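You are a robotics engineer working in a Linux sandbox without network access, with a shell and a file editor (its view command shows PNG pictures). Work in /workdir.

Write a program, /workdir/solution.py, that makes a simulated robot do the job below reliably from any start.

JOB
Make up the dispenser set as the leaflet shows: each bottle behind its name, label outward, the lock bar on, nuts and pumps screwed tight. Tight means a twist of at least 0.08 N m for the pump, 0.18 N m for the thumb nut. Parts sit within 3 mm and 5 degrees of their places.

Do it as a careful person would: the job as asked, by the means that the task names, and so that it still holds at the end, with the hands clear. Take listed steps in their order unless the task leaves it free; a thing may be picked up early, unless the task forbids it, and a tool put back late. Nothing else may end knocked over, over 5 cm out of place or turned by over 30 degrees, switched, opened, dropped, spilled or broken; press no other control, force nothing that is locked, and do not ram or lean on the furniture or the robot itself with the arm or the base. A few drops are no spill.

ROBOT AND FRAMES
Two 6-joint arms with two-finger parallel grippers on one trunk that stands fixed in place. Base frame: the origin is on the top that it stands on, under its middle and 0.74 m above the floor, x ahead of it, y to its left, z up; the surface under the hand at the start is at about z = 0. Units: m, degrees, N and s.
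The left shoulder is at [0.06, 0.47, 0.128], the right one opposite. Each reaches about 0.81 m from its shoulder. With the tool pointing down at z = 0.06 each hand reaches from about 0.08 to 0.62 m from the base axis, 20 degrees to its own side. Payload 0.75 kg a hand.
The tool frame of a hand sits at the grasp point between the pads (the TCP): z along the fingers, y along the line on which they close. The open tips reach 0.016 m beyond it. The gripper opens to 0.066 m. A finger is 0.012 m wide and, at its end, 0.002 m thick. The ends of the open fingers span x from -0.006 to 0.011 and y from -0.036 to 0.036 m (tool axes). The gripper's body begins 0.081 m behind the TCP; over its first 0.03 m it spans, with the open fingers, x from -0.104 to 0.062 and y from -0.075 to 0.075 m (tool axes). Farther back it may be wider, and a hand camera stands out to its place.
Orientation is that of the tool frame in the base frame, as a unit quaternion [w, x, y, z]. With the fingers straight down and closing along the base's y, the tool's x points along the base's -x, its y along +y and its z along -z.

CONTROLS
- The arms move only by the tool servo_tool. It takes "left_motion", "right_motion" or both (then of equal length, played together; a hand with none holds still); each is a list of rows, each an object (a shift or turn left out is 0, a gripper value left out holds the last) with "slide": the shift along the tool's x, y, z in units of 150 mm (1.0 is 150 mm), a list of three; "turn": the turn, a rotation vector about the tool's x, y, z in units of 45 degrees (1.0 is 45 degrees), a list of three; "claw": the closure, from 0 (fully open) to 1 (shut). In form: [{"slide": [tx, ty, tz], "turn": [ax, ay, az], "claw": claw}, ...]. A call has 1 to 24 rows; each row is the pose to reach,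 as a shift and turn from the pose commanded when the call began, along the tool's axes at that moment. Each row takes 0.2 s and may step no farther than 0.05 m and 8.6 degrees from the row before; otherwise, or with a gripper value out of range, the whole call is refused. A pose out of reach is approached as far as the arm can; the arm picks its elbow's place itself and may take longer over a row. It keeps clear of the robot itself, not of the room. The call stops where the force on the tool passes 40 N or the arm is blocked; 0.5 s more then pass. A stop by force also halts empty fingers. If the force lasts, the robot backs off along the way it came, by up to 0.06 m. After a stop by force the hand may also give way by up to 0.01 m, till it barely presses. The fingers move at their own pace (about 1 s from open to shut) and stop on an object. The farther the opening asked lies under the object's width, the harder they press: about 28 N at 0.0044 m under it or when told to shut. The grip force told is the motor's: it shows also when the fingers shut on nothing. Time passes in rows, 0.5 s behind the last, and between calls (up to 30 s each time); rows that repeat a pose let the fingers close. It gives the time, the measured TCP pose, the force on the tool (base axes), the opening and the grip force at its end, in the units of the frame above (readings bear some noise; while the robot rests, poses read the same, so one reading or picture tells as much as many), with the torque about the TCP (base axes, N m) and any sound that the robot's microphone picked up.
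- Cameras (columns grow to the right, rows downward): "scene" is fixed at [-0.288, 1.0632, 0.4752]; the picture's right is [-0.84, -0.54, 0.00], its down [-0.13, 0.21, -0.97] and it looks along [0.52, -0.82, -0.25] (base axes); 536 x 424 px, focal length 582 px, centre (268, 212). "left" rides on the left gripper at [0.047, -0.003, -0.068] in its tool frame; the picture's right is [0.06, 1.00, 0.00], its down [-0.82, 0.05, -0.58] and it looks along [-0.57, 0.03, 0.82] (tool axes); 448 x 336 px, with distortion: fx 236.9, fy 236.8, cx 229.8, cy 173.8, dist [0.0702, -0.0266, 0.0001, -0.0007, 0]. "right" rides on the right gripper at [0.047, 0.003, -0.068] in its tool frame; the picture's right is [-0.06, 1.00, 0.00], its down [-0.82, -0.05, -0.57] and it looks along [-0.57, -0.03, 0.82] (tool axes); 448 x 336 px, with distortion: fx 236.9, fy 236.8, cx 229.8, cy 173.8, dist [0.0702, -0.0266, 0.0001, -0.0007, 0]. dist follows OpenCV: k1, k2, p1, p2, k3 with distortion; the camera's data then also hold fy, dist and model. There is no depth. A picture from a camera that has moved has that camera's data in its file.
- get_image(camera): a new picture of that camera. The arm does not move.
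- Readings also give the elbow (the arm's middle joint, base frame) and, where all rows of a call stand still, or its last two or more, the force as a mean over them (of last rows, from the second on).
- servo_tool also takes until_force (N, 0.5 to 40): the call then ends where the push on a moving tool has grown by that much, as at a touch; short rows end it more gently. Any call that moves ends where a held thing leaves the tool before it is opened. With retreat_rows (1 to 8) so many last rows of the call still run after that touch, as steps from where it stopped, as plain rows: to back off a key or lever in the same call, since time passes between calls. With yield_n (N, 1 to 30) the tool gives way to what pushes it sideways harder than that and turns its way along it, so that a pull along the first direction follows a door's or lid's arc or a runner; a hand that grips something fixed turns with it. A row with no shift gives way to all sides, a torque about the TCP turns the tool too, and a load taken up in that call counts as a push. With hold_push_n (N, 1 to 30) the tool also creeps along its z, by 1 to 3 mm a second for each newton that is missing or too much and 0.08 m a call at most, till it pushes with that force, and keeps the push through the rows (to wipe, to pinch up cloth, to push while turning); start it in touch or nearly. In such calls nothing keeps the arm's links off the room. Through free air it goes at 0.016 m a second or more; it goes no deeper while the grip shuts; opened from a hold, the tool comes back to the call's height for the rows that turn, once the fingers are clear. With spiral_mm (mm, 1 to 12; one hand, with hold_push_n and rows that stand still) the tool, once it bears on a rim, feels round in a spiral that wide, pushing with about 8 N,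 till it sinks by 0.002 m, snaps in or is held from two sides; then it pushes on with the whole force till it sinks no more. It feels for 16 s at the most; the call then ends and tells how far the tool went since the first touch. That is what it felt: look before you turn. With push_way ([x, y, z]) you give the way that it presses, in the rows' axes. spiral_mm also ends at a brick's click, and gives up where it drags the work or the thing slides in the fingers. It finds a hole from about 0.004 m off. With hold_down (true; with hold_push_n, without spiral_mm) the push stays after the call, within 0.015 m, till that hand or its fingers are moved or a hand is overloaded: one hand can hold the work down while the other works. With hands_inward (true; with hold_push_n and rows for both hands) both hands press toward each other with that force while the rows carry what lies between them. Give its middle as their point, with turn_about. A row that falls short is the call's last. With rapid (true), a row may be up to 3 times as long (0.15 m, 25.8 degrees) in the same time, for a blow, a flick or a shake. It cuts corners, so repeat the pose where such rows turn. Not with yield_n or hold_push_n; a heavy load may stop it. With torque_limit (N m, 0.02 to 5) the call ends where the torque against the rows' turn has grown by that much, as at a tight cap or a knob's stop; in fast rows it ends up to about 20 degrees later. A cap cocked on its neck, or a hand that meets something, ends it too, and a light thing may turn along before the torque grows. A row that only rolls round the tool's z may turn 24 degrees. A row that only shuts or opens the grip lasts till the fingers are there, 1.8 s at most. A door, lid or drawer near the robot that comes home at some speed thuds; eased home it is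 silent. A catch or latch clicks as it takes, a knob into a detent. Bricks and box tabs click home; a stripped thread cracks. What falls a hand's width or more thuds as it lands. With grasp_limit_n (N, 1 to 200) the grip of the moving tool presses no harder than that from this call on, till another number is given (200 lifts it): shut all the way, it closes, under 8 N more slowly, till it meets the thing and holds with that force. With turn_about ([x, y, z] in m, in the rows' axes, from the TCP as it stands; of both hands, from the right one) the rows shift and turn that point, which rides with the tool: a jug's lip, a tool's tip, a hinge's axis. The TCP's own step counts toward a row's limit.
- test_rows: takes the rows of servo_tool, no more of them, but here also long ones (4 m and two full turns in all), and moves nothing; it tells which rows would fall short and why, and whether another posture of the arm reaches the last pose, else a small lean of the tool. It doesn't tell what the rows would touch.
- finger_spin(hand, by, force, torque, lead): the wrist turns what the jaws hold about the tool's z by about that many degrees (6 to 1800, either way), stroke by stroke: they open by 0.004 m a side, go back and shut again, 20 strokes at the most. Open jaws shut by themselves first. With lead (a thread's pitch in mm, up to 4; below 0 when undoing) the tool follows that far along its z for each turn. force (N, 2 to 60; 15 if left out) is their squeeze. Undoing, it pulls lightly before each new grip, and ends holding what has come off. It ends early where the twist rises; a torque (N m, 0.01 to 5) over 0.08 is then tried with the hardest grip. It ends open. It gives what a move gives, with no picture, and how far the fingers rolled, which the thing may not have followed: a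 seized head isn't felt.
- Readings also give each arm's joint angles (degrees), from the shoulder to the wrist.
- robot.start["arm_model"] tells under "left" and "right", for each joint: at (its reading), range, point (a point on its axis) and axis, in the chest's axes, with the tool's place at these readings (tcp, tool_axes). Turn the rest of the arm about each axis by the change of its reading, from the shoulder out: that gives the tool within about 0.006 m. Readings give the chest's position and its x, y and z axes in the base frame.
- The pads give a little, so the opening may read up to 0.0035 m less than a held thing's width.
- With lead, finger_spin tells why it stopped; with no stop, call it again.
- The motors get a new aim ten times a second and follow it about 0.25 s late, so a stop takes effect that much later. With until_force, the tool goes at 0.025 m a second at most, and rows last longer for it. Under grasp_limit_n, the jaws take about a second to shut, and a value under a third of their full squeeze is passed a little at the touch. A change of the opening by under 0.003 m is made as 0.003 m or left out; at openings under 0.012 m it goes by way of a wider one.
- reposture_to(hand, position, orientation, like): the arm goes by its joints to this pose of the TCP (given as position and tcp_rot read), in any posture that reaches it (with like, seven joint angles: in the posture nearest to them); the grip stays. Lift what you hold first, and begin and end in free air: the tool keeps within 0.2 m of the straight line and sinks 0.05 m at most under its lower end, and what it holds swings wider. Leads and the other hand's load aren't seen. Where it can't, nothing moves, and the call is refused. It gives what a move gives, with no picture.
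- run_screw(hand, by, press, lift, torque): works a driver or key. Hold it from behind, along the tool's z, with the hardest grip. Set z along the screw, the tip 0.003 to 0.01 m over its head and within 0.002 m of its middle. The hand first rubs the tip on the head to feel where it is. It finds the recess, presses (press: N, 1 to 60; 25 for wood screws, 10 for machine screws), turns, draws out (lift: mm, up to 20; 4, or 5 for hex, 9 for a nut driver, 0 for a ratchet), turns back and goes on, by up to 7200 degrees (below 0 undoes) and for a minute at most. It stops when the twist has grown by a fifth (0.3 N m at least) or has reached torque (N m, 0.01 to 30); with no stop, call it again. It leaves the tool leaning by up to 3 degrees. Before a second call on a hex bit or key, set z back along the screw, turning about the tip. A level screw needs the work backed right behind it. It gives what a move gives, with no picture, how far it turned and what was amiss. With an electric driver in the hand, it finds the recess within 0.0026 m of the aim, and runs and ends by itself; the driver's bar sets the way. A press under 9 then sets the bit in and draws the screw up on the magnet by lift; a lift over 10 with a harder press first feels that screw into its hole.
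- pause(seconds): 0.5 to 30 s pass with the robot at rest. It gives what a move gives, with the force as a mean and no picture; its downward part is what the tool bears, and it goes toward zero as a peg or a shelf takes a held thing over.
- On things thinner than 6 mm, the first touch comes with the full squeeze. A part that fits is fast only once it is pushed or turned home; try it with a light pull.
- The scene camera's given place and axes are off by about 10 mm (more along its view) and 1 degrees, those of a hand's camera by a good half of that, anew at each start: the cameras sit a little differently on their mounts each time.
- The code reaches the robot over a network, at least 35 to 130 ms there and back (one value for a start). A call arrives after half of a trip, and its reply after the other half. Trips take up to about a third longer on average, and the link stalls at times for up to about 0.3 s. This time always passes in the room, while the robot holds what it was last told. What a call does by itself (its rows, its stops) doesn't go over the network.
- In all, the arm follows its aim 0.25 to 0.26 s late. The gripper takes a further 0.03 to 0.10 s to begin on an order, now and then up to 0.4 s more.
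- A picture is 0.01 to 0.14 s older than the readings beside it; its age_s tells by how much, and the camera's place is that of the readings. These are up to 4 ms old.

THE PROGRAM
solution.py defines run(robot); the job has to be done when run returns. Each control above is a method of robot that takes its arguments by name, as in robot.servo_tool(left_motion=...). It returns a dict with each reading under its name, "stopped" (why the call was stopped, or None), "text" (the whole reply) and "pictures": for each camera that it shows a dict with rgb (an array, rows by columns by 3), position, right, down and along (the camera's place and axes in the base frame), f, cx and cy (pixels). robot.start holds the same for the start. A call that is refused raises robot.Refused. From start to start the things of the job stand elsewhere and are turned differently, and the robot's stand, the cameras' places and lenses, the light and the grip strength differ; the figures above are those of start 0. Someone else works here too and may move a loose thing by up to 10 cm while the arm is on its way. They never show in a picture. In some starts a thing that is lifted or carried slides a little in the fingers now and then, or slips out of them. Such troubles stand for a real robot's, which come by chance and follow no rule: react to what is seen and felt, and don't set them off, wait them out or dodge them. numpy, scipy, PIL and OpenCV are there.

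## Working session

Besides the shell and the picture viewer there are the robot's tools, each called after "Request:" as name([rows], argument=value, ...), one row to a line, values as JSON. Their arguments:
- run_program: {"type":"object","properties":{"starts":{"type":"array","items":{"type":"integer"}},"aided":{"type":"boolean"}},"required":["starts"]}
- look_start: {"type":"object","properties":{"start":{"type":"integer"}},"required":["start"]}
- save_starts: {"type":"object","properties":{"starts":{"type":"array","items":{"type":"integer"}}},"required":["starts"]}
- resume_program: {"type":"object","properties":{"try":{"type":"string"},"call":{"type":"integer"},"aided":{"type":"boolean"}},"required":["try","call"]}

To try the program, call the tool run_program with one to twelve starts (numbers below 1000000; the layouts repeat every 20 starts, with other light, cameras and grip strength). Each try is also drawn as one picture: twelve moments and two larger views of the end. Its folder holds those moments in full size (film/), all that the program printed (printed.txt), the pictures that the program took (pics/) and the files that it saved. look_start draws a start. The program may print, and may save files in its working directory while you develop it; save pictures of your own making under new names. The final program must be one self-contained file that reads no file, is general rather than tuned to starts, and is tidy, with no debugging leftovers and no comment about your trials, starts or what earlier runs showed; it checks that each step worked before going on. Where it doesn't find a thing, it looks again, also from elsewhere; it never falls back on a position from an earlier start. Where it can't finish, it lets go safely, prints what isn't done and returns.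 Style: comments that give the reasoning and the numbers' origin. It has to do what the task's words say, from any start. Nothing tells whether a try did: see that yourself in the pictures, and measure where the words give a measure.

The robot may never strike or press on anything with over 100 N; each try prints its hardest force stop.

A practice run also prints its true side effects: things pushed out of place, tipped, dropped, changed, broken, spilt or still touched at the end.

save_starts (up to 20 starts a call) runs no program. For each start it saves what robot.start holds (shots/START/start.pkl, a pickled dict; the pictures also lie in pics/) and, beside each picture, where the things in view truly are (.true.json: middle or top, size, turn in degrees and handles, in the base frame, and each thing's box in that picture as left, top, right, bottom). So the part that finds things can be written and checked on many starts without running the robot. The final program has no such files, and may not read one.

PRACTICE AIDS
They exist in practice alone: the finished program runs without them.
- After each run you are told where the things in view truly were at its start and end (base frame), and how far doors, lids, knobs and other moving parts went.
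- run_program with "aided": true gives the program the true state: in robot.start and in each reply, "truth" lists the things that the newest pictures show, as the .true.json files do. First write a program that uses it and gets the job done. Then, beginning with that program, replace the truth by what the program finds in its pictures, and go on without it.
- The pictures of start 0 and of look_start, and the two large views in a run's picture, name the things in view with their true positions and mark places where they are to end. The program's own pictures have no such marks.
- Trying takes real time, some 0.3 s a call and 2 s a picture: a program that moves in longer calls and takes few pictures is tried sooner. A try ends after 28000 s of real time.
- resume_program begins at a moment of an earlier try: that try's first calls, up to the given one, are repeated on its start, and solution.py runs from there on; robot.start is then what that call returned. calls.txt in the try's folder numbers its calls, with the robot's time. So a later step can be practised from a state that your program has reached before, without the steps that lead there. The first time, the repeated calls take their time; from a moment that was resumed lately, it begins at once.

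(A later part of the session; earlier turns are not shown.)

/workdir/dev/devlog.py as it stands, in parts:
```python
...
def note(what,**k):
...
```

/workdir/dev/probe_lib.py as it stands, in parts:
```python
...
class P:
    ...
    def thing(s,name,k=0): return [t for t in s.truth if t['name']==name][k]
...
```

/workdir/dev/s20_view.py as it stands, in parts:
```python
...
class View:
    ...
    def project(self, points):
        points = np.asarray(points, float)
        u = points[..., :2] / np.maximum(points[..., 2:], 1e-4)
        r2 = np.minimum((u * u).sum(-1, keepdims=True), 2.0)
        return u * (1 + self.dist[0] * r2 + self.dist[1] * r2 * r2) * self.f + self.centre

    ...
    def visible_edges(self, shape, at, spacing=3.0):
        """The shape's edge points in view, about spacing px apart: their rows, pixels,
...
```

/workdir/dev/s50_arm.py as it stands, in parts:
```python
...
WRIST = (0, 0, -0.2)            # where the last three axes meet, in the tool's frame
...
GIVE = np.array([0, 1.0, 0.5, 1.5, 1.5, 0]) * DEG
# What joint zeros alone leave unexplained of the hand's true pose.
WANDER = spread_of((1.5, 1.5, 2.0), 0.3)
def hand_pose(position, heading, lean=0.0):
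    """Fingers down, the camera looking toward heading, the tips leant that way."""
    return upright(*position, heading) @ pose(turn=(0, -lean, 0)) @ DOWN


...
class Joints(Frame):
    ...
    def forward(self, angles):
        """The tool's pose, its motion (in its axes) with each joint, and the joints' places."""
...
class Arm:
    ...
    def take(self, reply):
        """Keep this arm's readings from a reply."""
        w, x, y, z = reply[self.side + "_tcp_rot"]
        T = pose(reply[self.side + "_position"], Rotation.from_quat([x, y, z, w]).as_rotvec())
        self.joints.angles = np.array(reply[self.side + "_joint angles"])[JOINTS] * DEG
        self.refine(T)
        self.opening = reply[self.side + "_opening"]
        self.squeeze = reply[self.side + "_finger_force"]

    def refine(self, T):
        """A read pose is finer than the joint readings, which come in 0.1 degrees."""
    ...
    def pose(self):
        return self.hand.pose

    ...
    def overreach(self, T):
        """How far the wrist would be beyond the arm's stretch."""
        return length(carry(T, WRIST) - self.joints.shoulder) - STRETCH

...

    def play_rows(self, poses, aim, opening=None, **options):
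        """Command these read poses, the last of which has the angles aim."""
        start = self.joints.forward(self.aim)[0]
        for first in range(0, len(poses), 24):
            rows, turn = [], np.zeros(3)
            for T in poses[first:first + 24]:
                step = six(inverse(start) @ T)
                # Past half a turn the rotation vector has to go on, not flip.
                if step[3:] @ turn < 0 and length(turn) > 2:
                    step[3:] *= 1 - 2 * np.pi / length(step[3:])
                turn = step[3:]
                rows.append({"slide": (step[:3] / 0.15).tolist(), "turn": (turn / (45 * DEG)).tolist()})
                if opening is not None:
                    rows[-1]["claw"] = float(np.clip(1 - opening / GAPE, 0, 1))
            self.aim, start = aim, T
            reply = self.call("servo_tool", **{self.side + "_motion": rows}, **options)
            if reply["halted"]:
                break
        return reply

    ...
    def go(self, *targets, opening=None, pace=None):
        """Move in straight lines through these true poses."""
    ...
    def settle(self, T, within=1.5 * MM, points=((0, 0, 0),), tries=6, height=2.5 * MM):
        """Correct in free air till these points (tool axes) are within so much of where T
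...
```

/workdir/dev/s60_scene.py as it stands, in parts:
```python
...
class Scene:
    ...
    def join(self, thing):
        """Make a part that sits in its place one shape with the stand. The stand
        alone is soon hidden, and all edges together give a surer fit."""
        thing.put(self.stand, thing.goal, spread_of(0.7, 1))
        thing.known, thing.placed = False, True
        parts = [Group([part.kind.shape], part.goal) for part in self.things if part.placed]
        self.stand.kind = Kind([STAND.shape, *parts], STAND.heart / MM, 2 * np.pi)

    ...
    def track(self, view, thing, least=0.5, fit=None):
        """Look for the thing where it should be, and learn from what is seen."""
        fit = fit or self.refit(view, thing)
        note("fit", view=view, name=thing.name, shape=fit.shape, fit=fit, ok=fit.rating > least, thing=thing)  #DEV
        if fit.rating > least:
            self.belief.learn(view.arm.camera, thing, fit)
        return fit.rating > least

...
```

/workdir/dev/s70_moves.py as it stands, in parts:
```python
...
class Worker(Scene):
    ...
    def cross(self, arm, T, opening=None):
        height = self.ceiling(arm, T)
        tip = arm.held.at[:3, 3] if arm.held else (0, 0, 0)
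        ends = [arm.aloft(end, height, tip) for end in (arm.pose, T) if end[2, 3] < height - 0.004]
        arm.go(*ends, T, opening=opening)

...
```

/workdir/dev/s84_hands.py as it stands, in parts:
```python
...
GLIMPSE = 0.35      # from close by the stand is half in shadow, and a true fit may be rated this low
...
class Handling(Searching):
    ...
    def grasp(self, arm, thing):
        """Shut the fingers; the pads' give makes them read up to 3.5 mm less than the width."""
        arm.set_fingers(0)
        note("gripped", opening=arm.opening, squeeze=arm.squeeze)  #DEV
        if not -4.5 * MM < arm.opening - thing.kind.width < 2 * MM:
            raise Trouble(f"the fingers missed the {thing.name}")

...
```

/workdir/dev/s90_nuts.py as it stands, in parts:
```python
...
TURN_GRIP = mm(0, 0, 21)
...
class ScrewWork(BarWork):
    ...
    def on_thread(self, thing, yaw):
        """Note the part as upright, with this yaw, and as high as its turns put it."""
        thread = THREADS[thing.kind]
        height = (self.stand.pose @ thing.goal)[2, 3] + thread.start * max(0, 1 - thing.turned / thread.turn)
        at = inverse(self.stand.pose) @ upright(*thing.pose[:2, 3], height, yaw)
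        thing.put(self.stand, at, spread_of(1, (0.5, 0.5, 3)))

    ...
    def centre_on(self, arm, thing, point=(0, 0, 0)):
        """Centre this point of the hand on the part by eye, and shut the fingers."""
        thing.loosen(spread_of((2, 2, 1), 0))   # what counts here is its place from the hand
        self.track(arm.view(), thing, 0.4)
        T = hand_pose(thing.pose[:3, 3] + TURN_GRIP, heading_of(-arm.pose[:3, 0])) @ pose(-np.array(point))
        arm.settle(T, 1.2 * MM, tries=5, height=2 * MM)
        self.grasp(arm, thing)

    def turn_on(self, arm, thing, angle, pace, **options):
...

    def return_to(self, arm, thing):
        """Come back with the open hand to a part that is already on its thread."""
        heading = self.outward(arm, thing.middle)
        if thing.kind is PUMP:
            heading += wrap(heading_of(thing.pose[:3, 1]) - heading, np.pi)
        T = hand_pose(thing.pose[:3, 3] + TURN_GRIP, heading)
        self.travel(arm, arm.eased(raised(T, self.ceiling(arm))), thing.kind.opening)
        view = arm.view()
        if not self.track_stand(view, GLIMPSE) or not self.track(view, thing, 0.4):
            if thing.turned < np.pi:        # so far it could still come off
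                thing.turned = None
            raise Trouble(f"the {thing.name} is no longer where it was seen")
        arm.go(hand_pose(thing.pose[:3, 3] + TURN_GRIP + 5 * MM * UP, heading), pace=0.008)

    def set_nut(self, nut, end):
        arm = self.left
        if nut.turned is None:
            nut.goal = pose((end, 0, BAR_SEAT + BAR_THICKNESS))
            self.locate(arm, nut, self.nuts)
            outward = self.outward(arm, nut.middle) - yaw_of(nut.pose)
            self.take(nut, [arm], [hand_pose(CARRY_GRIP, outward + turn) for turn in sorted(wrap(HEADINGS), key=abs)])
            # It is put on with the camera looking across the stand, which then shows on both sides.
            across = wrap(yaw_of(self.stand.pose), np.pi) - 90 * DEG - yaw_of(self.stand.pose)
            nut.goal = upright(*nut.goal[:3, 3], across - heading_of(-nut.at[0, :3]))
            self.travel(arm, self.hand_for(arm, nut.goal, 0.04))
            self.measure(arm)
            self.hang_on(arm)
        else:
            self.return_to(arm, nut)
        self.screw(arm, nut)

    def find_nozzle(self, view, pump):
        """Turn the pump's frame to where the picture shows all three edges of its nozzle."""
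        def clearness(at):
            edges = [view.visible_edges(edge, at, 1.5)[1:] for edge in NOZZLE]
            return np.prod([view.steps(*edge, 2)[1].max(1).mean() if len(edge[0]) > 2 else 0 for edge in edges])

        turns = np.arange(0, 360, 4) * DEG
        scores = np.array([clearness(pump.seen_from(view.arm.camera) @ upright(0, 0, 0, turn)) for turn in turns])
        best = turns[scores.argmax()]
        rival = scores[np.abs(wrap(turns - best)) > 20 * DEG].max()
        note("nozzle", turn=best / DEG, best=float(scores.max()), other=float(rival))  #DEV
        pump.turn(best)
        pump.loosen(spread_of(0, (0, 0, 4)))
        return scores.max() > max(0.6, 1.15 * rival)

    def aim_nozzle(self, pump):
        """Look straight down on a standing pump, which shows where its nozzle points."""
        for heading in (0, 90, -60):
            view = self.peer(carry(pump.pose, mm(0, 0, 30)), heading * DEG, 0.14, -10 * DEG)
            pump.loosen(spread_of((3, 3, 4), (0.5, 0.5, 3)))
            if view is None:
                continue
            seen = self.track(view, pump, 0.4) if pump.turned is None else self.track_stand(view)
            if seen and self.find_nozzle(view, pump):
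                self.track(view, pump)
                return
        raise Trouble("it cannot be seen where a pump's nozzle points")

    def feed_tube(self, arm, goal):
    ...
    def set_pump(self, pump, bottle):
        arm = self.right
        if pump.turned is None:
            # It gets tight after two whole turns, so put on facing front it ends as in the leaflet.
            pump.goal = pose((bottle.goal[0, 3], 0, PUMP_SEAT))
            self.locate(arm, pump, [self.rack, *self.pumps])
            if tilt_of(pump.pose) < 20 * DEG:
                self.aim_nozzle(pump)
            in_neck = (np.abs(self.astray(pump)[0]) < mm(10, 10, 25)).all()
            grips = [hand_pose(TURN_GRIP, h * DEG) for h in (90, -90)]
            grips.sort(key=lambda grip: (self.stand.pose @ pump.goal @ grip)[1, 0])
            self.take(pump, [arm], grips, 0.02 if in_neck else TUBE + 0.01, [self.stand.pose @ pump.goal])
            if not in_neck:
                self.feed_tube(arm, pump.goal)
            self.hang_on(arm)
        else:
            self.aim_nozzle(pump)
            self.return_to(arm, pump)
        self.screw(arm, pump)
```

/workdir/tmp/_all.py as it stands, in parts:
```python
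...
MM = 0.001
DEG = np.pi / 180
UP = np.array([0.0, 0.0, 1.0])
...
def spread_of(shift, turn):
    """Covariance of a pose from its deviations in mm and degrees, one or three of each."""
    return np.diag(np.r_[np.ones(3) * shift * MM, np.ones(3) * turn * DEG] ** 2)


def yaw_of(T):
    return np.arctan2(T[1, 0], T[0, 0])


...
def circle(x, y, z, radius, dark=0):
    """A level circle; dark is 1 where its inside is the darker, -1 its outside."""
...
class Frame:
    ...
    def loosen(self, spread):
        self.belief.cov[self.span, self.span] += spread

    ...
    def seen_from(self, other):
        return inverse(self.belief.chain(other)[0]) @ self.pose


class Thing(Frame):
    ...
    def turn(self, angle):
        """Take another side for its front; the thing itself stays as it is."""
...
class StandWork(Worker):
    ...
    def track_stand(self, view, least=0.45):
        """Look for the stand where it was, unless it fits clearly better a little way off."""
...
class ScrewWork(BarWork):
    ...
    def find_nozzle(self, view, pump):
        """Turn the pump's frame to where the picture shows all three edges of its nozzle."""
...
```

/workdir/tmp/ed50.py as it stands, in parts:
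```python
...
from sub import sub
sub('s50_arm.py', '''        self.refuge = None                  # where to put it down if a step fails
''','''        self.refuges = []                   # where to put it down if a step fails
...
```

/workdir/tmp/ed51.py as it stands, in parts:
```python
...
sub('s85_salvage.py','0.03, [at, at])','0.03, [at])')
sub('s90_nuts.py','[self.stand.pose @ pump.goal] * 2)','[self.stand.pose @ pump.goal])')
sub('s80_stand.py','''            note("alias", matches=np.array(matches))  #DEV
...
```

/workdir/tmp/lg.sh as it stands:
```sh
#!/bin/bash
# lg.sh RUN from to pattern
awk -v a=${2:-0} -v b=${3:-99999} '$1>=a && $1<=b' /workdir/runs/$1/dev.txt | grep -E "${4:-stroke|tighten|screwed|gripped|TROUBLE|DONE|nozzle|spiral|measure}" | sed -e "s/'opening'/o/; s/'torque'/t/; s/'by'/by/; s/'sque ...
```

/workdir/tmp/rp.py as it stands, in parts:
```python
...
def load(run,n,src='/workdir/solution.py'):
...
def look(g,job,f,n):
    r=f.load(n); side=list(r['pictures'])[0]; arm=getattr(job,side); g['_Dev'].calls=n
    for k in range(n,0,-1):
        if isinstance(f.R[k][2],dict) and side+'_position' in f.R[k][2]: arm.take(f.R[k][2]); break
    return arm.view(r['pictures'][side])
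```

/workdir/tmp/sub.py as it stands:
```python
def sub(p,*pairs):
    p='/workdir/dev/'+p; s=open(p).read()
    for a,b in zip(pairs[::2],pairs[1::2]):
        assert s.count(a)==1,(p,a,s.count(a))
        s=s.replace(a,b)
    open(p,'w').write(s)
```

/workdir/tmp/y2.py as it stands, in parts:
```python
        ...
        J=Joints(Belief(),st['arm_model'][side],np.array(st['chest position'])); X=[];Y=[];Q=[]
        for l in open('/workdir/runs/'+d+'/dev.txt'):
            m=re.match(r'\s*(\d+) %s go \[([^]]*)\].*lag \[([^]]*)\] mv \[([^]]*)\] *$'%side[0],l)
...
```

```bash
cd /workdir && cat tmp/rp.py tmp/x3.py; for r in runs/05[01]_*; do grep -H " nozzle " $r/dev.txt | sed -e 's/runs\///; s/\/dev.txt//' -e "s/'//g"; done | awk '{print $1,$4,$6,$8}' | tr '\n' ';' | cut -c1-6000
```

```text
"""rp.py RUN from to: replay to call `from` with the run's own program, then go on with the present solution.py's code"""
import sys,os,io,pickle,shutil
sys.path.insert(0,'/workdir'); import replay
def load(run,n,src='/workdir/solution.py'):
    d=os.path.abspath('/workdir/runs/'+run); cache=f'{d}/state{n}.bin'
    if not os.path.exists(cache): open(cache,'wb').write(replay.state_at(d,n))
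    g={'__name__':'sol'}; exec(compile(open(src).read(),src,'exec'),g)
    f=replay.Fake(d)
    class U(pickle.Unpickler):
        def persistent_load(s,k): return f if k=='robot' else None if k=='none' else g.get(k) or g['Job']
    job=U(io.BytesIO(open(cache,'rb').read())).load(); g['_Dev'].scene=job; g['_Dev'].calls=n
    return g,job,f
def look(g,job,f,n):
    r=f.load(n); side=list(r['pictures'])[0]; arm=getattr(job,side); g['_Dev'].calls=n
    for k in range(n,0,-1):
        if isinstance(f.R[k][2],dict) and side+'_position' in f.R[k][2]: arm.take(f.R[k][2]); break
    return arm.view(r['pictures'][side])
from rp import *
import numpy as np,time
g,job,f=load('050_start200',504); pump=job.pumps[0]
for n,near in ((504,(.377,-.31)),(506,(.377,-.34)),(508,(.377,-.34)),(513,(.377,-.34)),(530,(.5,-.3)),(532,(.5,-.3)),(536,(.46,-.2)),(542,(.46,-.42)),(550,(.3,-.27))):
    v=look(g,job,f,n); g['_Dev'].lines.clear(); t=time.time()
    pump.put(None,g['pose']((.36,-.3,.1)),0)
    job.examine(pump,[v],np.r_[near,0],0.16); print('\n'.join(g['_Dev'].lines),round(time.time()-t))
050_start200:446 0.0, 0.9654, 0.1739};050_start201:450 0.0, 0.8135, 0.2133};050_start201:474 0.0, 0.976, 0.31};050_start201:569 28.0, 0.9767, 0.2482};050_start201:652 0.0, 0.9591, 0.1475};050_start202:409 48.0, 0.9739, 0.256};050_start202:507 0.0, 0.9559, 0.3729};050_start202:599 0.0, 0.9706, 0.1573};050_start203:412 0.0, 0.9827, 0.0779};050_start203:513 0.0, 0.958, 0.28};050_start203:612 0.0, 0.9594, 0.1682};050_start204:533 0.0, 0.9433, 0.2044};050_start204:632 0.0, 0.9622, 0.2105};050_start204:728 52.0, 0.9754, 0.2197};050_start205:419 0.0, 0.9709, 0.2143};050_start205:473 0.0, 0.961, 0.2946};050_start205:566 0.0, 0.9644, 0.2032};050_start205:658 0.0, 0.9769, 0.216};050_start205:706 0.0, 0.9635, 0.2484};050_start206:454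 0.0, 0.9708, 0.2725};050_start206:544 0.0, 0.8108, 0.1124};050_start206:566 0.0, 0.971, 0.1463};050_start206:798 0.0, 0.9557, 0.6509};050_start206:843 0.0, 0.9597, 0.3007};050_start206:878 0.0, 0.9555, 0.2343};050_start206:916 0.0, 0.9558, 0.5586};050_start206:952 0.0, 0.9589, 0.2644};050_start207:460 0.0, 0.9814, 0.3879};050_start207:556 0.0, 0.9444, 0.171};050_start207:653 0.0, 0.9055, 0.1989};050_start208:469 0.0, 0.9299, 0.3966};050_start208:576 20.0, 0.9705, 0.1631};050_start208:662 0.0, 0.9713, 0.2205};050_start209:472 16.0, 0.9831, 0.4985};050_start209:575 16.0, 0.974, 0.2939};050_start209:667 0.0, 0.9668, 0.3028};051_start210:519 60.0, 0.8635, 0.4099};051_start210:619 0.0, 0.9118, 0.2226};051_start210:717 0.0, 0.9641, 0.448};051_start211:460 48.0, 0.9697, 0.3257};051_start211:504 296.0, 0.4761, 0.418};051_start211:506 56.0, 0.5435, 0.2879};051_start211:508 252.0, 0.4145, 0.3163};051_start211:508 "it be where;051_start211:512 20.0, 0.6112, 0.2874};051_start211:520 84.0, 0.971, 0.2635};051_start211:528 0.0, 0.9729, 0.3146};051_start211:536 0.0, 0.9699, 0.3648};051_start211:545 0.0, 0.9721, 0.4031};051_start211:553 0.0, 0.9723, 0.6291};051_start211:561 0.0, 0.9729, 0.6167};051_start211:569 0.0, 0.9756, 0.4878};051_start212:447 0.0, 0.9726, 0.3347};051_start212:492 272.0, 0.3617, 0.1676};051_start212:494 356.0, 0.2354, 0.1758};051_start212:497 8.0, 0.3821, 0.3342};051_start212:497 "it be where;051_start212:502 352.0, 0.6682, 0.1901};051_start212:523 356.0, 0.4772, 0.1826};051_start212:525 32.0, 0.218, 0.2044};051_start212:528 304.0, 0.3354, 0.3045};051_start212:528 "it be where;051_start212:533 68.0, 0.2093, 0.1908};051_start212:535 348.0, 0.1881, 0.1079};051_start212:538 304.0, 0.3895, 0.312};051_start212:538 "it be where;051_start212:543 24.0, 0.632, 0.2012};051_start212:551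 100.0, 0.9587, 0.4374};051_start212:559 0.0, 0.9664, 0.4647};051_start212:586 68.0, 0.4851, 0.2654};051_start212:588 288.0, 0.6315, 0.271};051_start212:648 16.0, 0.9572, 0.3155};051_start212:733 0.0, 0.93, 0.6101};051_start213:440 0.0, 0.8317, 0.2837};051_start213:533 0.0, 0.9637, 0.2105};051_start213:624 0.0, 0.9491, 0.2748};051_start214:436 356.0, 0.9558, 0.383};051_start214:529 0.0, 0.9662, 0.1743};051_start214:618 0.0, 0.9404, 0.3912};051_start215:616 344.0, 0.9734, 0.1366};051_start215:725 0.0, 0.9667, 0.0999};051_start215:812 0.0, 0.9572, 0.1869};051_start216:428 0.0, 0.9666, 0.4912};051_start216:526 356.0, 0.9434, 0.4803};051_start216:637 40.0, 0.9628, 0.3678};051_start216:683 348.0, 0.9695, 0.2739};051_start217:482 0.0, 0.9812, 0.3779};051_start217:585 0.0, 0.8498, 0.2893};051_start217:685 0.0, 0.8996, 0.3529};051_start218:503 0.0, 0.8833, 0.2206};051_start218:600 0.0, 0.9686, 0.2475};051_start218:702 0.0, 0.9506, 0.1311};051_start218:743 348.0, 0.9736, 0.3523};051_start218:751 0.0, 0.9767, 0.6993};051_start218:759 0.0, 0.9742, 0.5782};051_start218:767 0.0, 0.9767, 0.6828};051_start218:775 0.0, 0.9757, 0.3022};051_start218:783 0.0, 0.9788, 0.3277};051_start218:791 0.0, 0.9753, 0.6891};051_start218:800 0.0, 0.9733, 0.5512};051_start218:808 0.0, 0.977, 0.4537};051_start219:531 0.0, 0.9662, 0.2947};051_start219:631 0.0, 0.877, 0.2203};051_start219:736 0.0, 0.9567, 0.1912};
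```

```bash
cd /workdir && bash tmp/lg.sh 051_start212 478 535 "OK|BAD|nozzle|TROUBLE|gripped|stroke" 170
```

```text
478    r OK  pump r0.86 m0.89 n103 c0.00 s0 in hand [0.3 0.1 -19.4 1.3 0.4 89.5]
478    r OK  stand r0.61 m0.61 n513 c0.00 s0 [225.3 19.0 0.5] yaw -166.0 tilt 0.2
487 TROUBLE {text: the right hand cannot reach [0.289 0.037 0.155]}
490    l OK  stand r0.73 m0.74 n627 c0.00 s2 [226.1 16.5 1.9] yaw -166.0 tilt 0.3
492    l OK  stand r0.71 m0.72 n350 c0.00 s2 [225.9 18.2 0.1] yaw -165.9 tilt 0.2
492 nozzle {turn: 272.0, best: 0.3617, other: 0.1676}
494    l OK  stand r0.58 m0.58 n697 c0.00 s3 [225.5 18.9 -0.3] yaw -165.9 tilt 0.4
494 nozzle {turn: 356.0, best: 0.2354, other: 0.1758}
497    r OK  stand r0.64 m0.65 n759 c0.00 s2 [225.3 16.6 0.6] yaw -166.0 tilt 0.6
497 nozzle {turn: 8.0, best: 0.3821, other: 0.3342}
497 TROUBLE {text: "it cannot be seen where a pumps nozzle points"}
500    l OK  stand r0.74 m0.75 n643 c0.00 s1 [225.5 17.7 1.0] yaw -166.1 tilt 0.2
502    l OK  stand r0.71 m0.72 n360 c0.00 s2 [226.5 17.9 0.1] yaw -165.8 tilt 0.1
502 nozzle {turn: 352.0, best: 0.6682, other: 0.1901}
502    l OK  pump r0.68 m0.71 n89 c0.00 s1 [290.4 33.9 127.0] yaw 104.8 tilt 0.7
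505    r OK  stand r0.73 m0.74 n282 c0.00 s5 [226.4 18.1 0.5] yaw -166.3 tilt 0.5
505    r OK  pump r0.62 m0.65 n106 c0.00 s3 [290.1 34.1 127.7] yaw 103.8 tilt 0.9
515    r OK  pump r0.58 m0.60 n106 c0.00 s2 [289.8 36.4 128.0] yaw 104.4 tilt 0.8
516 TROUBLE {text: something is in the way of the right hand}
521    l OK  stand r0.74 m0.74 n621 c0.00 s1 [225.6 17.7 1.1] yaw -166.1 tilt 0.1
523    l OK  stand r0.70 m0.71 n350 c0.00 s1 [226.6 17.7 1.1] yaw -165.9 tilt 0.0
523 nozzle {turn: 356.0, best: 0.4772, other: 0.1826}
525    l OK  stand r0.57 m0.57 n677 c0.00 s2 [225.6 18.4 -0.3] yaw -165.9 tilt 0.2
525 nozzle {turn: 32.0, best: 0.218, other: 0.2044}
528    r OK  stand r0.62 m0.62 n793 c0.00 s2 [226.3 18.0 0.4] yaw -165.9 tilt 0.3
528 nozzle {turn: 304.0, best: 0.3354, other: 0.3045}
528 TROUBLE {text: "it cannot be seen where a pumps nozzle points"}
531    l OK  stand r0.73 m0.74 n637 c0.00 s0 [225.7 17.7 1.1] yaw -166.1 tilt 0.2
533    l OK  stand r0.69 m0.70 n364 c0.00 s1 [226.8 17.9 0.5] yaw -165.8 tilt 0.1
533 nozzle {turn: 68.0, best: 0.2093, other: 0.1908}
535    l OK  stand r0.56 m0.57 n673 c0.00 s1 [226.2 18.3 -0.2] yaw -166.0 tilt 0.2
535 nozzle {turn: 348.0, best: 0.1881, other: 0.1079}
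```

```bash
cd /workdir/tmp && cat > z1.py <<'EOF'
from rp import *
import numpy as np,time,cv2,sys
run=sys.argv[1]; ns=[int(a) for a in sys.argv[2:]]
tiles=[]
for n in ns:
    g,job,f=load(run,n); G=type('G',(),g)
    pump=[p for p in job.pumps if p.turned is not None and not p.placed][0]
    v=look(g,job,f,n); g['_Dev'].lines.clear()
    pump.loosen(g['spread_of']((3,3,4),(.5,.5,3)))
    job.track_stand(v)
    before=pump.pose.copy()
    ok=job.track(v,pump,0.4)
    print(n,'moved',((pump.pose-before)[:3,3]*1000).round(1),ok)
    job.find_nozzle(v,pump)
    job.track(v,pump)
    print('\n'.join(g['_Dev'].lines))
    at=pump.seen_from(v.arm.camera); c=v.project(g['carry'](at,(0,0,.03))).astype(int)
    s=4; im=cv2.resize(((v.rgb[:,:,::-1]/255.)**.6*255).astype(np.uint8),None,fx=s,fy=s,interpolation=cv2.INTER_CUBIC)
    for p in v.visible_edges(pump.shape,at)[1]: cv2.circle(im,tuple(np.rint((p+.5)*s-.5).astype(int)),1,(0,255,0),-1)
    im=cv2.copyMakeBorder(im,300,300,300,300,0); x,y=c*s+300
    tiles.append(im[y-270:y+270,x-270:x+270])
while len(tiles)%3: tiles.append(tiles[0]*0)
cv2.imwrite('m.png',np.vstack([np.hstack(tiles[i:i+3]) for i in range(0,len(tiles),3)]))
EOF
time python3 z1.py 051_start212 492 494 497 502 523 551
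```

```text
492 moved [-0.3 -1.7 -2.2] True
492    l OK  stand r0.71 m0.72 n350 c0.00 s2 [225.9 18.2 0.1] yaw -165.9 tilt 0.2
492    l OK  pump r0.82 m0.86 n86 c0.00 s1 [289.7 34.0 126.4] yaw -166.2 tilt 0.6
492 nozzle {'turn': 0.0, 'best': 0.9635, 'other': 0.3977}
492    l OK  pump r0.82 m0.86 n85 c0.00 s0 [289.7 34.0 126.5] yaw -166.2 tilt 0.8
494 moved [ -1.5  -1.4 -10.5] True
494    l OK  stand r0.58 m0.58 n697 c0.00 s3 [225.5 18.9 -0.3] yaw -165.9 tilt 0.4
494    l OK  pump r0.60 m0.63 n86 c0.00 s5 [288.5 34.8 117.6] yaw 110.0 tilt 0.2
494 nozzle {'turn': 68.0, 'best': 0.3269, 'other': 0.2634}
494    l OK  pump r0.60 m0.62 n85 c0.00 s1 [288.6 34.7 117.2] yaw 176.1 tilt 0.5
497 moved [ 0.5 -0.8  8.5] True
497    r OK  stand r0.64 m0.65 n759 c0.00 s2 [225.3 16.6 0.6] yaw -166.0 tilt 0.6
497    r OK  pump r0.51 m0.54 n96 c0.00 s4 [290.9 34.7 137.0] yaw 114.7 tilt 1.0
497 nozzle {'turn': 340.0, 'best': 0.3285, 'other': 0.2468}
497    r BAD pump r0.50 m0.52 n92 c0.00 s1 [290.9 34.7 137.2] yaw 92.0 tilt 1.0
502 moved [-0.3 -1.8 -2.1] True
502    l OK  stand r0.71 m0.72 n360 c0.00 s2 [226.5 17.9 0.1] yaw -165.8 tilt 0.1
502    l OK  pump r0.67 m0.70 n88 c0.00 s1 [290.4 33.9 126.5] yaw 105.2 tilt 0.5
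502 nozzle {'turn': 88.0, 'best': 0.9659, 'other': 0.5361}
502    l OK  pump r0.81 m0.85 n87 c0.00 s0 [290.4 33.9 126.6] yaw -166.4 tilt 0.7
523 moved [ 0.5 -1.5 -1.6] True
523    l OK  stand r0.70 m0.71 n350 c0.00 s1 [226.6 17.7 1.1] yaw -165.9 tilt 0.0
523    l OK  pump r0.72 m0.75 n90 c0.00 s1 [290.8 33.5 126.6] yaw 104.4 tilt 0.7
523 nozzle {'turn': 88.0, 'best': 0.9529, 'other': 0.4389}
523    l OK  pump r0.83 m0.87 n89 c0.00 s0 [290.8 33.5 126.6] yaw -166.7 tilt 0.6
551 moved [0.  0.1 0. ] True
551    l OK  stand r0.73 m0.74 n372 c0.00 s1 [227.0 18.2 0.8] yaw -165.8 tilt 0.0
551    l OK  pump r0.71 m0.74 n90 c0.00 s0 [290.9 34.1 127.7] yaw 91.7 tilt 0.8
551 nozzle {'turn': 100.0, 'best': 0.9506, 'other': 0.3662}
551    l OK  pump r0.82 m0.85 n88 c0.00 s0 [290.9 34.1 127.4] yaw -167.0 tilt 0.7
real	9m0.883s
user	8m55.864s
sys	0m3.858s
```

```bash
cd /workdir && cp -r dev tmp/dev_bak_051 && python3 - <<'EOF'
import sys; sys.path.insert(0,'/workdir/tmp')
from sub import sub
sub('s50_arm.py','''        self.squeeze = reply[self.side + "_finger_force"]
''','''        self.squeeze = reply[self.side + "_finger_force"]
        self.force = np.array(reply[self.side + "_wrist_force"])
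''','''# What joint zeros alone''','''# How far the aims of shoulder and elbow lie off per N m that their motors strain.
STRAIN = np.array([0, 0.53, 0.53, 0, 0, 0]) * DEG
# What joint zeros alone''','''    def play_rows(self''','''    def slacken(self):
        """In free air, shift the aim till the motors no longer strain against the joints' friction.
        They do so with up to 10 N, which would creep the stand along when the hand turns on it."""
        T, J, _ = self.joints.forward(self.joints.angles)
        force = self.force @ T[:3, :3]
        aim = self.aim + STRAIN * (np.r_[force, np.cross(WRIST, force)] @ J)
        was = self.force, self.pose  #DEV
        self.play_rows([self.joints.forward(aim)[0]], aim)
        note("slacken", before=was[0], after=self.force, moved=((self.pose - was[1])[:3, 3] / MM).round(1))  #DEV

    def play_rows(self''')
sub('s90_nuts.py','''        arm.settle(T, 1.2 * MM, tries=5, height=2 * MM)
        self.grasp(arm, thing)''','''        arm.settle(T, 1.2 * MM, tries=5, height=2 * MM)
        arm.slacken()
        self.grasp(arm, thing)''',
'''    def return_to(self, arm, thing):
        """Come back with the open hand to a part that is already on its thread."""
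        heading''','''    def return_to(self, thing):
        """Come back to a part that is already on its thread, with the hand that is nearer to it."""
        arm = min(self.arms, key=lambda arm: arm.overreach(hand_pose(thing.pose[:3, 3] + TURN_GRIP, 0)))
        heading''',
'''        arm.go(hand_pose(thing.pose[:3, 3] + TURN_GRIP + 5 * MM * UP, heading), pace=0.008)

    def set_nut''','''        arm.go(hand_pose(thing.pose[:3, 3] + TURN_GRIP + 5 * MM * UP, heading), pace=0.008)
        return arm

    def set_nut''',
'''            self.return_to(arm, nut)
''','''            arm = self.return_to(nut)
''',
'''            self.return_to(arm, pump)
''','''            arm = self.return_to(pump)
''',
'''        """Turn the pump's frame to where the picture shows all three edges of its nozzle."""''',
'''        """Turn the pump's frame to where the picture shows all three edges of its nozzle.
        Those score over 0.8; the nozzle's shadow, or its mirror image in the bar, under 0.7."""''',
'''        pump.turn(best)
        pump.loosen(spread_of(0, (0, 0, 4)))
        return scores.max() > max(0.6, 1.15 * rival)
''','''        if scores.max() < max(0.75, 1.15 * rival):
            return False
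        pump.turn(best)
        pump.loosen(spread_of(0, (0, 0, 4)))
        return True
''',
'''            pump.loosen(spread_of((3, 3, 4), (0.5, 0.5, 3)))
            if view is None:
                continue
            seen = self.track(view, pump, 0.4) if pump.turned is None else self.track_stand(view)
            if seen and self.find_nozzle(view, pump):
''','''            if view is None:
                continue
            if pump.turned is not None:
                self.track_stand(view, GLIMPSE)
                self.on_thread(pump, yaw_of(pump.pose))
            pump.loosen(spread_of((3, 3, 4), (0.5, 0.5, 3)))
            if self.track(view, pump, 0.4) and self.find_nozzle(view, pump):
''')
EOF
python3 build.py
```

```text
2503 lines
```

Request:
run_program(starts=[211,218,212,220,221,222,223,224,225,226])

```text
start 211: the program ran to its end; ended at 1253 s after 725 calls; force stops 0; side effects: none; picture: runs/052_start211/film.png
truly, at the start (base frame, m): dispenser stand middle [0.333, 0.039, 0.064], turned 179.0 degrees; shampoo bottle middle [0.34, 0.354, 0.068], turned -90.0 degrees; conditioner bottle middle [0.44, 0.355, 0.068], turned -90.0 degrees; body wash bottle middle [0.24, 0.354, 0.068], turned -90.0 degrees; lock bar middle [0.353, -0.176, 0.024], turned 15.0 degrees; pump middle [0.289, -0.287, 0.074], turned -75.0 degrees; pump middle [0.371, -0.264, 0.074], turned -75.0 degrees; thumb nut middle [0.29, 0.269, 0.016], turned 0.0 degrees; thumb nut middle [0.39, 0.269, 0.016], turned 0.0 degrees; blue pump tray middle [0.365, -0.219, 0.047], turned -75.0 degrees; blue bottle tray middle [0.34, 0.319, 0.007], turned -90.0 degrees; dispenser leaflet middle [0.7, 0.0, 0.133], turned -94.0 degrees
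truly, at the end (base frame, m): dispenser stand middle [0.215, 0.01, 0.064], turned -168.0 degrees; body wash bottle middle [0.151, -0.004, 0.074], turned -169.0 degrees; lock bar middle [0.216, 0.01, 0.112], turned 12.0 degrees; pump middle [0.15, 0.002, 0.1], turned -170.0 degrees; pump middle [0.215, 0.017, 0.1], turned -179.0 degrees; pump middle [0.279, 0.031, 0.1], turned -178.0 degrees; thumb nut middle [0.096, -0.016, 0.125], turned -88.0 degrees; blue pump tray middle [0.364, -0.22, 0.047], turned -75.0 degrees; blue bottle tray middle [0.34, 0.319, 0.007], turned -90.0 degrees; spindle middle [0.295, 0.64, 0.056], turned 0.0 degrees; divider middle [0.185, 0.643, 0.044], turned -90.0 degrees; spindle middle [0.295, 0.69, 0.056], turned 0.0 degrees
The dispenser set is made up.

start 218: the program ran to its end; ended at 1376 s after 854 calls; force stops 0; side effects: none; picture: runs/052_start218/film.png
truly, at the start (base frame, m): dispenser stand middle [0.433, 0.025, 0.064], turned 70.0 degrees; shampoo bottle middle [0.362, 0.36, 0.068], turned -88.0 degrees; conditioner bottle middle [0.462, 0.363, 0.068], turned -88.0 degrees; body wash bottle middle [0.262, 0.356, 0.068], turned -88.0 degrees; lock bar middle [0.348, -0.204, 0.024], turned 5.0 degrees; pump middle [0.265, -0.302, 0.074], turned -85.0 degrees; pump middle [0.349, -0.295, 0.074], turned -85.0 degrees; thumb nut middle [0.315, 0.273, 0.016], turned 2.0 degrees; thumb nut middle [0.415, 0.277, 0.016], turned 2.0 degrees; blue bottle tray middle [0.364, 0.325, 0.007], turned -88.0 degrees; blue pump tray middle [0.352, -0.249, 0.047], turned -85.0 degrees; dispenser leaflet middle [0.647, -0.031, 0.133], turned -95.0 degrees
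truly, at the end (base frame, m): dispenser stand middle [0.232, 0.012, 0.064], turned 14.0 degrees; shampoo bottle middle [0.168, -0.003, 0.074], turned 12.0 degrees; conditioner bottle middle [0.232, 0.012, 0.074], turned 12.0 degrees; body wash bottle middle [0.296, 0.028, 0.074], turned 12.0 degrees; lock bar middle [0.231, 0.013, 0.112], turned 13.0 degrees; pump middle [0.168, -0.01, 0.1], turned 3.0 degrees; pump middle [0.233, 0.006, 0.1], turned 11.0 degrees; pump middle [0.297, 0.021, 0.1], turned 6.0 degrees; thumb nut middle [0.351, 0.041, 0.125], turned -72.0 degrees; thumb nut middle [0.113, -0.016, 0.125], turned -67.0 degrees; blue pump tray middle [0.352, -0.249, 0.047], turned -85.0 degrees; blue bottle tray middle [0.364, 0.325, 0.007], turned -88.0 degrees; dispenser leaflet middle [0.647, -0.031, 0.133], turned -95.0 degrees
The dispenser set is made up.

start 212: the program ran to its end; ended at 1235 s after 749 calls; force stops 0; side effects: none; picture: runs/052_start212/film.png
truly, at the start (base frame, m): dispenser stand middle [0.32, 0.081, 0.064], turned 144.0 degrees; shampoo bottle middle [0.371, 0.352, 0.068], turned -89.0 degrees; conditioner bottle middle [0.471, 0.355, 0.068], turned -89.0 degrees; body wash bottle middle [0.271, 0.35, 0.068], turned -89.0 degrees; lock bar middle [0.346, -0.211, 0.024], turned 10.0 degrees; pump middle [0.273, -0.316, 0.074], turned -80.0 degrees; pump middle [0.356, -0.301, 0.074], turned -80.0 degrees; pump middle [0.44, -0.286, 0.074], turned -80.0 degrees; thumb nut middle [0.323, 0.266, 0.016], turned 1.0 degrees; thumb nut middle [0.423, 0.269, 0.016], turned 1.0 degrees; blue bottle tray middle [0.372, 0.317, 0.007], turned -89.0 degrees; blue pump tray middle [0.354, -0.255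, 0.047], turned -80.0 degrees; dispenser leaflet middle [0.667, -0.104, 0.133], turned -97.0 degrees
truly, at the end (base frame, m): dispenser stand middle [0.239, 0.002, 0.064], turned -169.0 degrees; shampoo bottle middle [0.304, 0.015, 0.074], turned -171.0 degrees; conditioner bottle middle [0.239, 0.002, 0.074], turned -171.0 degrees; body wash bottle middle [0.174, -0.011, 0.074], turned -171.0 degrees; lock bar middle [0.239, 0.001, 0.112], turned 11.0 degrees; pump middle [0.24, 0.008, 0.1], turned 175.0 degrees; pump middle [0.173, -0.005, 0.1], turned -170.0 degrees; pump middle [0.304, 0.021, 0.1], turned 175.0 degrees; thumb nut middle [0.359, 0.025, 0.125], turned -57.0 degrees; thumb nut middle [0.119, -0.022, 0.125], turned -63.0 degrees; blue pump tray middle [0.354, -0.256, 0.047], turned -80.0 degrees; blue bottle tray middle [0.372, 0.317, 0.007], turned -89.0 degrees; spindle middle [0.295, 0.64, 0.056], turned 0.0 degrees; spindle middle [0.295, 0.69, 0.056], turned 0.0 degrees; dispenser leaflet middle [0.667, -0.104, 0.133], turned -97.0 degrees
The dispenser set is made up.

start 220: the program ran to its end; ended at 1349 s after 826 calls; force stops 0; side effects: none; picture: runs/052_start220/film.png
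truly, at the start (base frame, m): dispenser stand middle [0.373, 0.031, 0.064], turned -15.0 degrees; shampoo bottle middle [0.365, 0.382, 0.068], turned -88.0 degrees; conditioner bottle middle [0.465, 0.386, 0.068], turned -88.0 degrees; body wash bottle middle [0.265, 0.377, 0.068], turned -88.0 degrees; lock bar middle [0.384, -0.241, 0.024], turned -1.0 degrees; pump middle [0.291, -0.329, 0.074], turned -91.0 degrees; pump middle [0.376, -0.33, 0.074], turned -91.0 degrees; pump middle [0.461, -0.332, 0.074], turned -91.0 degrees; thumb nut middle [0.318, 0.295, 0.016], turned 2.0 degrees; thumb nut middle [0.418, 0.299, 0.016], turned 2.0 degrees; blue pump tray middle [0.383, -0.286, 0.047], turned -91.0 degrees; blue bottle tray middle [0.366, 0.347, 0.007], turned -88.0 degrees; dispenser leaflet middle [0.691, -0.036, 0.133], turned -85.0 degrees
truly, at the end (base frame, m): dispenser stand middle [0.234, -0.003, 0.064], turned 10.0 degrees; shampoo bottle middle [0.169, -0.014, 0.074], turned 8.0 degrees; conditioner bottle middle [0.234, -0.003, 0.074], turned 8.0 degrees; body wash bottle middle [0.299, 0.009, 0.074], turned 8.0 degrees; lock bar middle [0.234, -0.002, 0.112], turned 10.0 degrees; pump middle [0.298, 0.003, 0.1], turned -4.0 degrees; pump middle [0.169, -0.021, 0.1], turned 0.0 degrees; pump middle [0.234, -0.009, 0.1], turned -1.0 degrees; thumb nut middle [0.113, -0.024, 0.125], turned -73.0 degrees; thumb nut middle [0.354, 0.019, 0.125], turned -80.0 degrees; blue pump tray middle [0.383, -0.286, 0.047], turned -91.0 degrees; blue bottle tray middle [0.366, 0.347, 0.007], turned -88.0 degrees
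The dispenser set is made up.

start 221: the program ran to its end; ended at 1354 s after 796 calls; force stops 0; side effects: none; picture: runs/052_start221/film.png
truly, at the start (base frame, m): dispenser stand middle [0.319, 0.011, 0.064], turned -6.0 degrees; shampoo bottle middle [0.38, 0.36, 0.068], turned -92.0 degrees; conditioner bottle middle [0.48, 0.356, 0.068], turned -92.0 degrees; body wash bottle middle [0.28, 0.364, 0.068], turned -92.0 degrees; lock bar middle [0.377, -0.172, 0.024], turned -8.0 degrees; pump middle [0.274, -0.249, 0.074], turned -98.0 degrees; pump middle [0.358, -0.26, 0.074], turned -98.0 degrees; pump middle [0.443, -0.271, 0.074], turned -98.0 degrees; thumb nut middle [0.327, 0.277, 0.016], turned -2.0 degrees; thumb nut middle [0.427, 0.273, 0.016], turned -2.0 degrees; blue pump tray middle [0.371, -0.216, 0.047], turned -98.0 degrees; blue bottle tray middle [0.379, 0.325, 0.007], turned -92.0 degrees; dispenser leaflet middle [0.684, 0.057, 0.133], turned -91.0 degrees
truly, at the end (base frame, m): dispenser stand middle [0.209, 0.002, 0.064], turned 12.0 degrees; conditioner bottle middle [0.209, 0.002, 0.074], turned 11.0 degrees; body wash bottle middle [0.274, 0.016, 0.074], turned 11.0 degrees; lock bar middle [0.21, 0.002, 0.112], turned 12.0 degrees; pump middle [0.273, 0.01, 0.1], turned -4.0 degrees; pump middle [0.209, -0.004, 0.1], turned -4.0 degrees; pump middle [0.146, -0.019, 0.1], turned 13.0 degrees; thumb nut middle [0.09, -0.024, 0.125], turned -65.0 degrees; thumb nut middle [0.328, 0.028, 0.125], turned -72.0 degrees; blue pump tray middle [0.371, -0.216, 0.047], turned -98.0 degrees; blue bottle tray middle [0.379, 0.325, 0.007], turned -92.0 degrees
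The dispenser set is made up.

start 222: the program ran to its end; ended at 1233 s after 761 calls; force stops 0; side effects: none; picture: runs/052_start222/film.png
truly, at the start (base frame, m): dispenser stand middle [0.334, 0.048, 0.064], turned 0.0 degrees; shampoo bottle middle [0.345, 0.354, 0.068], turned -80.0 degrees; conditioner bottle middle [0.443, 0.37, 0.068], turned -80.0 degrees; body wash bottle middle [0.246, 0.337, 0.068], turned -80.0 degrees; lock bar middle [0.37, -0.178, 0.024], turned -7.0 degrees; pump middle [0.268, -0.256, 0.074], turned -97.0 degrees; pump middle [0.353, -0.267, 0.074], turned -97.0 degrees; pump middle [0.437, -0.277, 0.074], turned -97.0 degrees; thumb nut middle [0.31, 0.261, 0.016], turned 10.0 degrees; thumb nut middle [0.408, 0.278, 0.016], turned 10.0 degrees; blue bottle tray middle [0.35, 0.319, 0.007], turned -80.0 degrees; blue pump tray middle [0.365, -0.223, 0.047], turned -97.0 degrees
truly, at the end (base frame, m): dispenser stand middle [0.213, 0.009, 0.064], turned 14.0 degrees; shampoo bottle middle [0.149, -0.007, 0.074], turned 12.0 degrees; conditioner bottle middle [0.213, 0.009, 0.074], turned 12.0 degrees; body wash bottle middle [0.277, 0.025, 0.074], turned 12.0 degrees; lock bar middle [0.213, 0.009, 0.112], turned 14.0 degrees; pump middle [0.215, 0.003, 0.1], turned 13.0 degrees; pump middle [0.279, 0.019, 0.1], turned 19.0 degrees; pump middle [0.149, -0.013, 0.1], turned 1.0 degrees; thumb nut middle [0.095, -0.02, 0.125], turned -50.0 degrees; thumb nut middle [0.332, 0.038, 0.125], turned -86.0 degrees; blue pump tray middle [0.365, -0.223, 0.047], turned -97.0 degrees; blue bottle tray middle [0.35, 0.319, 0.007], turned -80.0 degrees; spindle middle [0.295, 0.64, 0.056], turned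 0.0 degrees; divider middle [0.185, 0.643, 0.044], turned -90.0 degrees; spindle middle [0.295, 0.69, 0.056], turned 0.0 degrees; divider middle [0.185, 0.691, 0.044], turned -90.0 degrees
The dispenser set is made up.

start 223: the program ran to its end; ended at 1419 s after 883 calls; force stops 0; side effects: none; picture: runs/052_start223/film.png
truly, at the start (base frame, m): dispenser stand middle [0.352, 0.051, 0.064], turned -176.0 degrees; shampoo bottle middle [0.349, 0.391, 0.068], turned -72.0 degrees; conditioner bottle middle [0.444, 0.422, 0.068], turned -72.0 degrees; body wash bottle middle [0.254, 0.36, 0.068], turned -72.0 degrees; lock bar middle [0.386, -0.247, 0.024], turned -1.0 degrees; pump middle [0.292, -0.335, 0.074], turned -91.0 degrees; pump middle [0.377, -0.337, 0.074], turned -91.0 degrees; pump middle [0.454, -0.315, 0.074], turned -114.0 degrees; thumb nut middle [0.328, 0.295, 0.016], turned 18.0 degrees; thumb nut middle [0.423, 0.326, 0.016], turned 18.0 degrees; blue pump tray middle [0.385, -0.292, 0.047], turned -91.0 degrees; blue bottle tray middle [0.36, 0.358, 0.007], turned -72.0 degrees; dispenser leaflet middle [0.685, 0.013, 0.133], turned -99.0 degrees
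truly, at the end (base frame, m): dispenser stand middle [0.196, -0.003, 0.064], turned -171.0 degrees; shampoo bottle middle [0.261, 0.007, 0.074], turned -173.0 degrees; conditioner bottle middle [0.196, -0.003, 0.074], turned -173.0 degrees; body wash bottle middle [0.131, -0.013, 0.074], turned -173.0 degrees; lock bar middle [0.196, -0.004, 0.112], turned 9.0 degrees; pump middle [0.132, -0.007, 0.1], turned 173.0 degrees; pump middle [0.261, 0.014, 0.1], turned -173.0 degrees; pump middle [0.197, 0.003, 0.1], turned 175.0 degrees; thumb nut middle [0.317, 0.016, 0.125], turned -67.0 degrees; thumb nut middle [0.076, -0.022, 0.125], turned -59.0 degrees; blue pump tray middle [0.385, -0.292, 0.047], turned -91.0 degrees; blue bottle tray middle [0.36, 0.358, 0.007], turned -72.0 degrees
The dispenser set is made up.

start 224: the program ran to its end; ended at 1508 s after 856 calls; force stops 0; side effects: none; picture: runs/052_start224/film.png
truly, at the start (base frame, m): dispenser stand middle [0.397, 0.026, 0.064], turned -111.0 degrees; shampoo bottle middle [0.363, 0.393, 0.068], turned -86.0 degrees; conditioner bottle middle [0.463, 0.401, 0.068], turned -86.0 degrees; body wash bottle middle [0.264, 0.385, 0.068], turned -86.0 degrees; lock bar middle [0.342, -0.236, 0.024], turned 12.0 degrees; pump middle [0.271, -0.343, 0.074], turned -78.0 degrees; pump middle [0.355, -0.325, 0.074], turned -78.0 degrees; pump middle [0.438, -0.307, 0.074], turned -78.0 degrees; thumb nut middle [0.32, 0.305, 0.016], turned 4.0 degrees; thumb nut middle [0.42, 0.312, 0.016], turned 4.0 degrees; blue pump tray middle [0.351, -0.28, 0.047], turned -78.0 degrees; blue bottle tray middle [0.366, 0.358, 0.007], turned -86.0 degrees; dispenser leaflet middle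 [0.656, 0.11, 0.133], turned -92.0 degrees
truly, at the end (base frame, m): dispenser stand middle [0.201, 0.011, 0.064], turned -175.0 degrees; shampoo bottle middle [0.266, 0.017, 0.074], turned -176.0 degrees; conditioner bottle middle [0.201, 0.011, 0.074], turned -176.0 degrees; body wash bottle middle [0.135, 0.004, 0.074], turned -176.0 degrees; lock bar middle [0.201, 0.011, 0.112], turned 5.0 degrees; pump middle [0.2, 0.017, 0.1], turned -177.0 degrees; pump middle [0.266, 0.023, 0.1], turned -176.0 degrees; pump middle [0.136, 0.011, 0.1], turned 170.0 degrees; thumb nut middle [0.322, 0.022, 0.125], turned -81.0 degrees; thumb nut middle [0.079, -0.001, 0.125], turned -97.0 degrees; blue pump tray middle [0.351, -0.28, 0.047], turned -78.0 degrees; blue bottle tray middle [0.366, 0.358, 0.007], turned -86.0 degrees; dispenser leaflet middle [0.656, 0.11, 0.133], turned -92.0 degrees
The dispenser set is made up.

start 225: the program ran to its end; ended at 1525 s after 943 calls; force stops 0; side effects: none; picture: runs/052_start225/film.png
truly, at the start (base frame, m): dispenser stand middle [0.327, 0.06, 0.064], turned 169.0 degrees; shampoo bottle middle [0.361, 0.368, 0.068], turned -97.0 degrees; conditioner bottle middle [0.46, 0.357, 0.068], turned -97.0 degrees; body wash bottle middle [0.261, 0.38, 0.068], turned -97.0 degrees; lock bar middle [0.371, -0.197, 0.024], turned -8.0 degrees; pump middle [0.268, -0.273, 0.074], turned -98.0 degrees; pump middle [0.352, -0.285, 0.074], turned -98.0 degrees; pump middle [0.436, -0.297, 0.074], turned -98.0 degrees; thumb nut middle [0.301, 0.29, 0.016], turned -7.0 degrees; thumb nut middle [0.4, 0.278, 0.016], turned -7.0 degrees; blue bottle tray middle [0.357, 0.334, 0.007], turned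 -97.0 degrees; blue pump tray middle [0.365, -0.241, 0.047], turned -98.0 degrees; dispenser leaflet middle [0.673, -0.012, 0.133], turned -93.0 degrees
truly, at the end (base frame, m): dispenser stand middle [0.228, -0.007, 0.064], turned -167.0 degrees; shampoo bottle middle [0.292, 0.007, 0.074], turned -169.0 degrees; conditioner bottle middle [0.228, -0.007, 0.074], turned -168.0 degrees; body wash bottle middle [0.164, -0.021, 0.074], turned -169.0 degrees; lock bar middle [0.228, -0.006, 0.112], turned 12.0 degrees; pump middle [0.164, -0.015, 0.1], turned 179.0 degrees; pump middle [0.229, -0.001, 0.1], turned 177.0 degrees; pump middle [0.293, 0.014, 0.1], turned 176.0 degrees; thumb nut middle [0.109, -0.034, 0.125], turned -63.0 degrees; thumb nut middle [0.347, 0.019, 0.125], turned -97.0 degrees; blue pump tray middle [0.364, -0.242, 0.047], turned -98.0 degrees; blue bottle tray middle [0.357, 0.333, 0.007], turned -97.0 degrees; spindle middle [0.295, 0.64, 0.056], turned 0.0 degrees; divider middle [0.185, 0.643, 0.044], turned -90.0 degrees; spindle middle [0.295, 0.69, 0.056], turned 0.0 degrees; divider middle [0.185, 0.691, 0.044], turned -90.0 degrees
The dispenser set is made up.

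start 226: the program ran to its end; ended at 1375 s after 812 calls; force stops 0; side effects: none; picture: runs/052_start226/film.png
truly, at the start (base frame, m): dispenser stand middle [0.381, 0.096, 0.064], turned 20.0 degrees; shampoo bottle middle [0.381, 0.37, 0.068], turned -102.0 degrees; conditioner bottle middle [0.479, 0.349, 0.068], turned -102.0 degrees; body wash bottle middle [0.283, 0.391, 0.068], turned -102.0 degrees; lock bar middle [0.375, -0.207, 0.024], turned -2.0 degrees; pump middle [0.28, -0.293, 0.074], turned -92.0 degrees; pump middle [0.365, -0.297, 0.074], turned -92.0 degrees; pump middle [0.45, -0.3, 0.074], turned -92.0 degrees; thumb nut middle [0.315, 0.297, 0.016], turned -12.0 degrees; thumb nut middle [0.412, 0.276, 0.016], turned -12.0 degrees; blue bottle tray middle [0.374, 0.336, 0.007], turned -102.0 degrees; blue pump tray middle [0.373, -0.252, 0.047], turned -92.0 degrees; dispenser leaflet middle [0.674, 0.136, 0.133], turned -92.0 degrees; spindle middle [0.295, 0.64, 0.056], turned 0.0 degrees
truly, at the end (base frame, m): dispenser stand middle [0.23, 0.003, 0.064], turned 12.0 degrees; shampoo bottle middle [0.165, -0.011, 0.074], turned 10.0 degrees; conditioner bottle middle [0.23, 0.003, 0.074], turned 10.0 degrees; body wash bottle middle [0.295, 0.016, 0.074], turned 10.0 degrees; lock bar middle [0.23, 0.002, 0.112], turned 12.0 degrees; pump middle [0.294, 0.01, 0.1], turned -4.0 degrees; pump middle [0.23, -0.004, 0.1], turned 3.0 degrees; pump middle [0.165, -0.017, 0.1], turned -1.0 degrees; thumb nut middle [0.11, -0.022, 0.125], turned -100.0 degrees; thumb nut middle [0.349, 0.027, 0.125], turned -84.0 degrees; blue pump tray middle [0.373, -0.252, 0.047], turned -92.0 degrees; blue bottle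 tray middle [0.374, 0.336, 0.007], turned -102.0 degrees; spindle middle [0.295, 0.64, 0.056], turned 0.0 degrees; divider middle [0.185, 0.643, 0.044], turned -90.0 degrees; dispenser leaflet middle [0.674, 0.136, 0.133], turned -92.0 degrees; spindle middle [0.295, 0.69, 0.056], turned 0.0 degrees
The dispenser set is made up.
```

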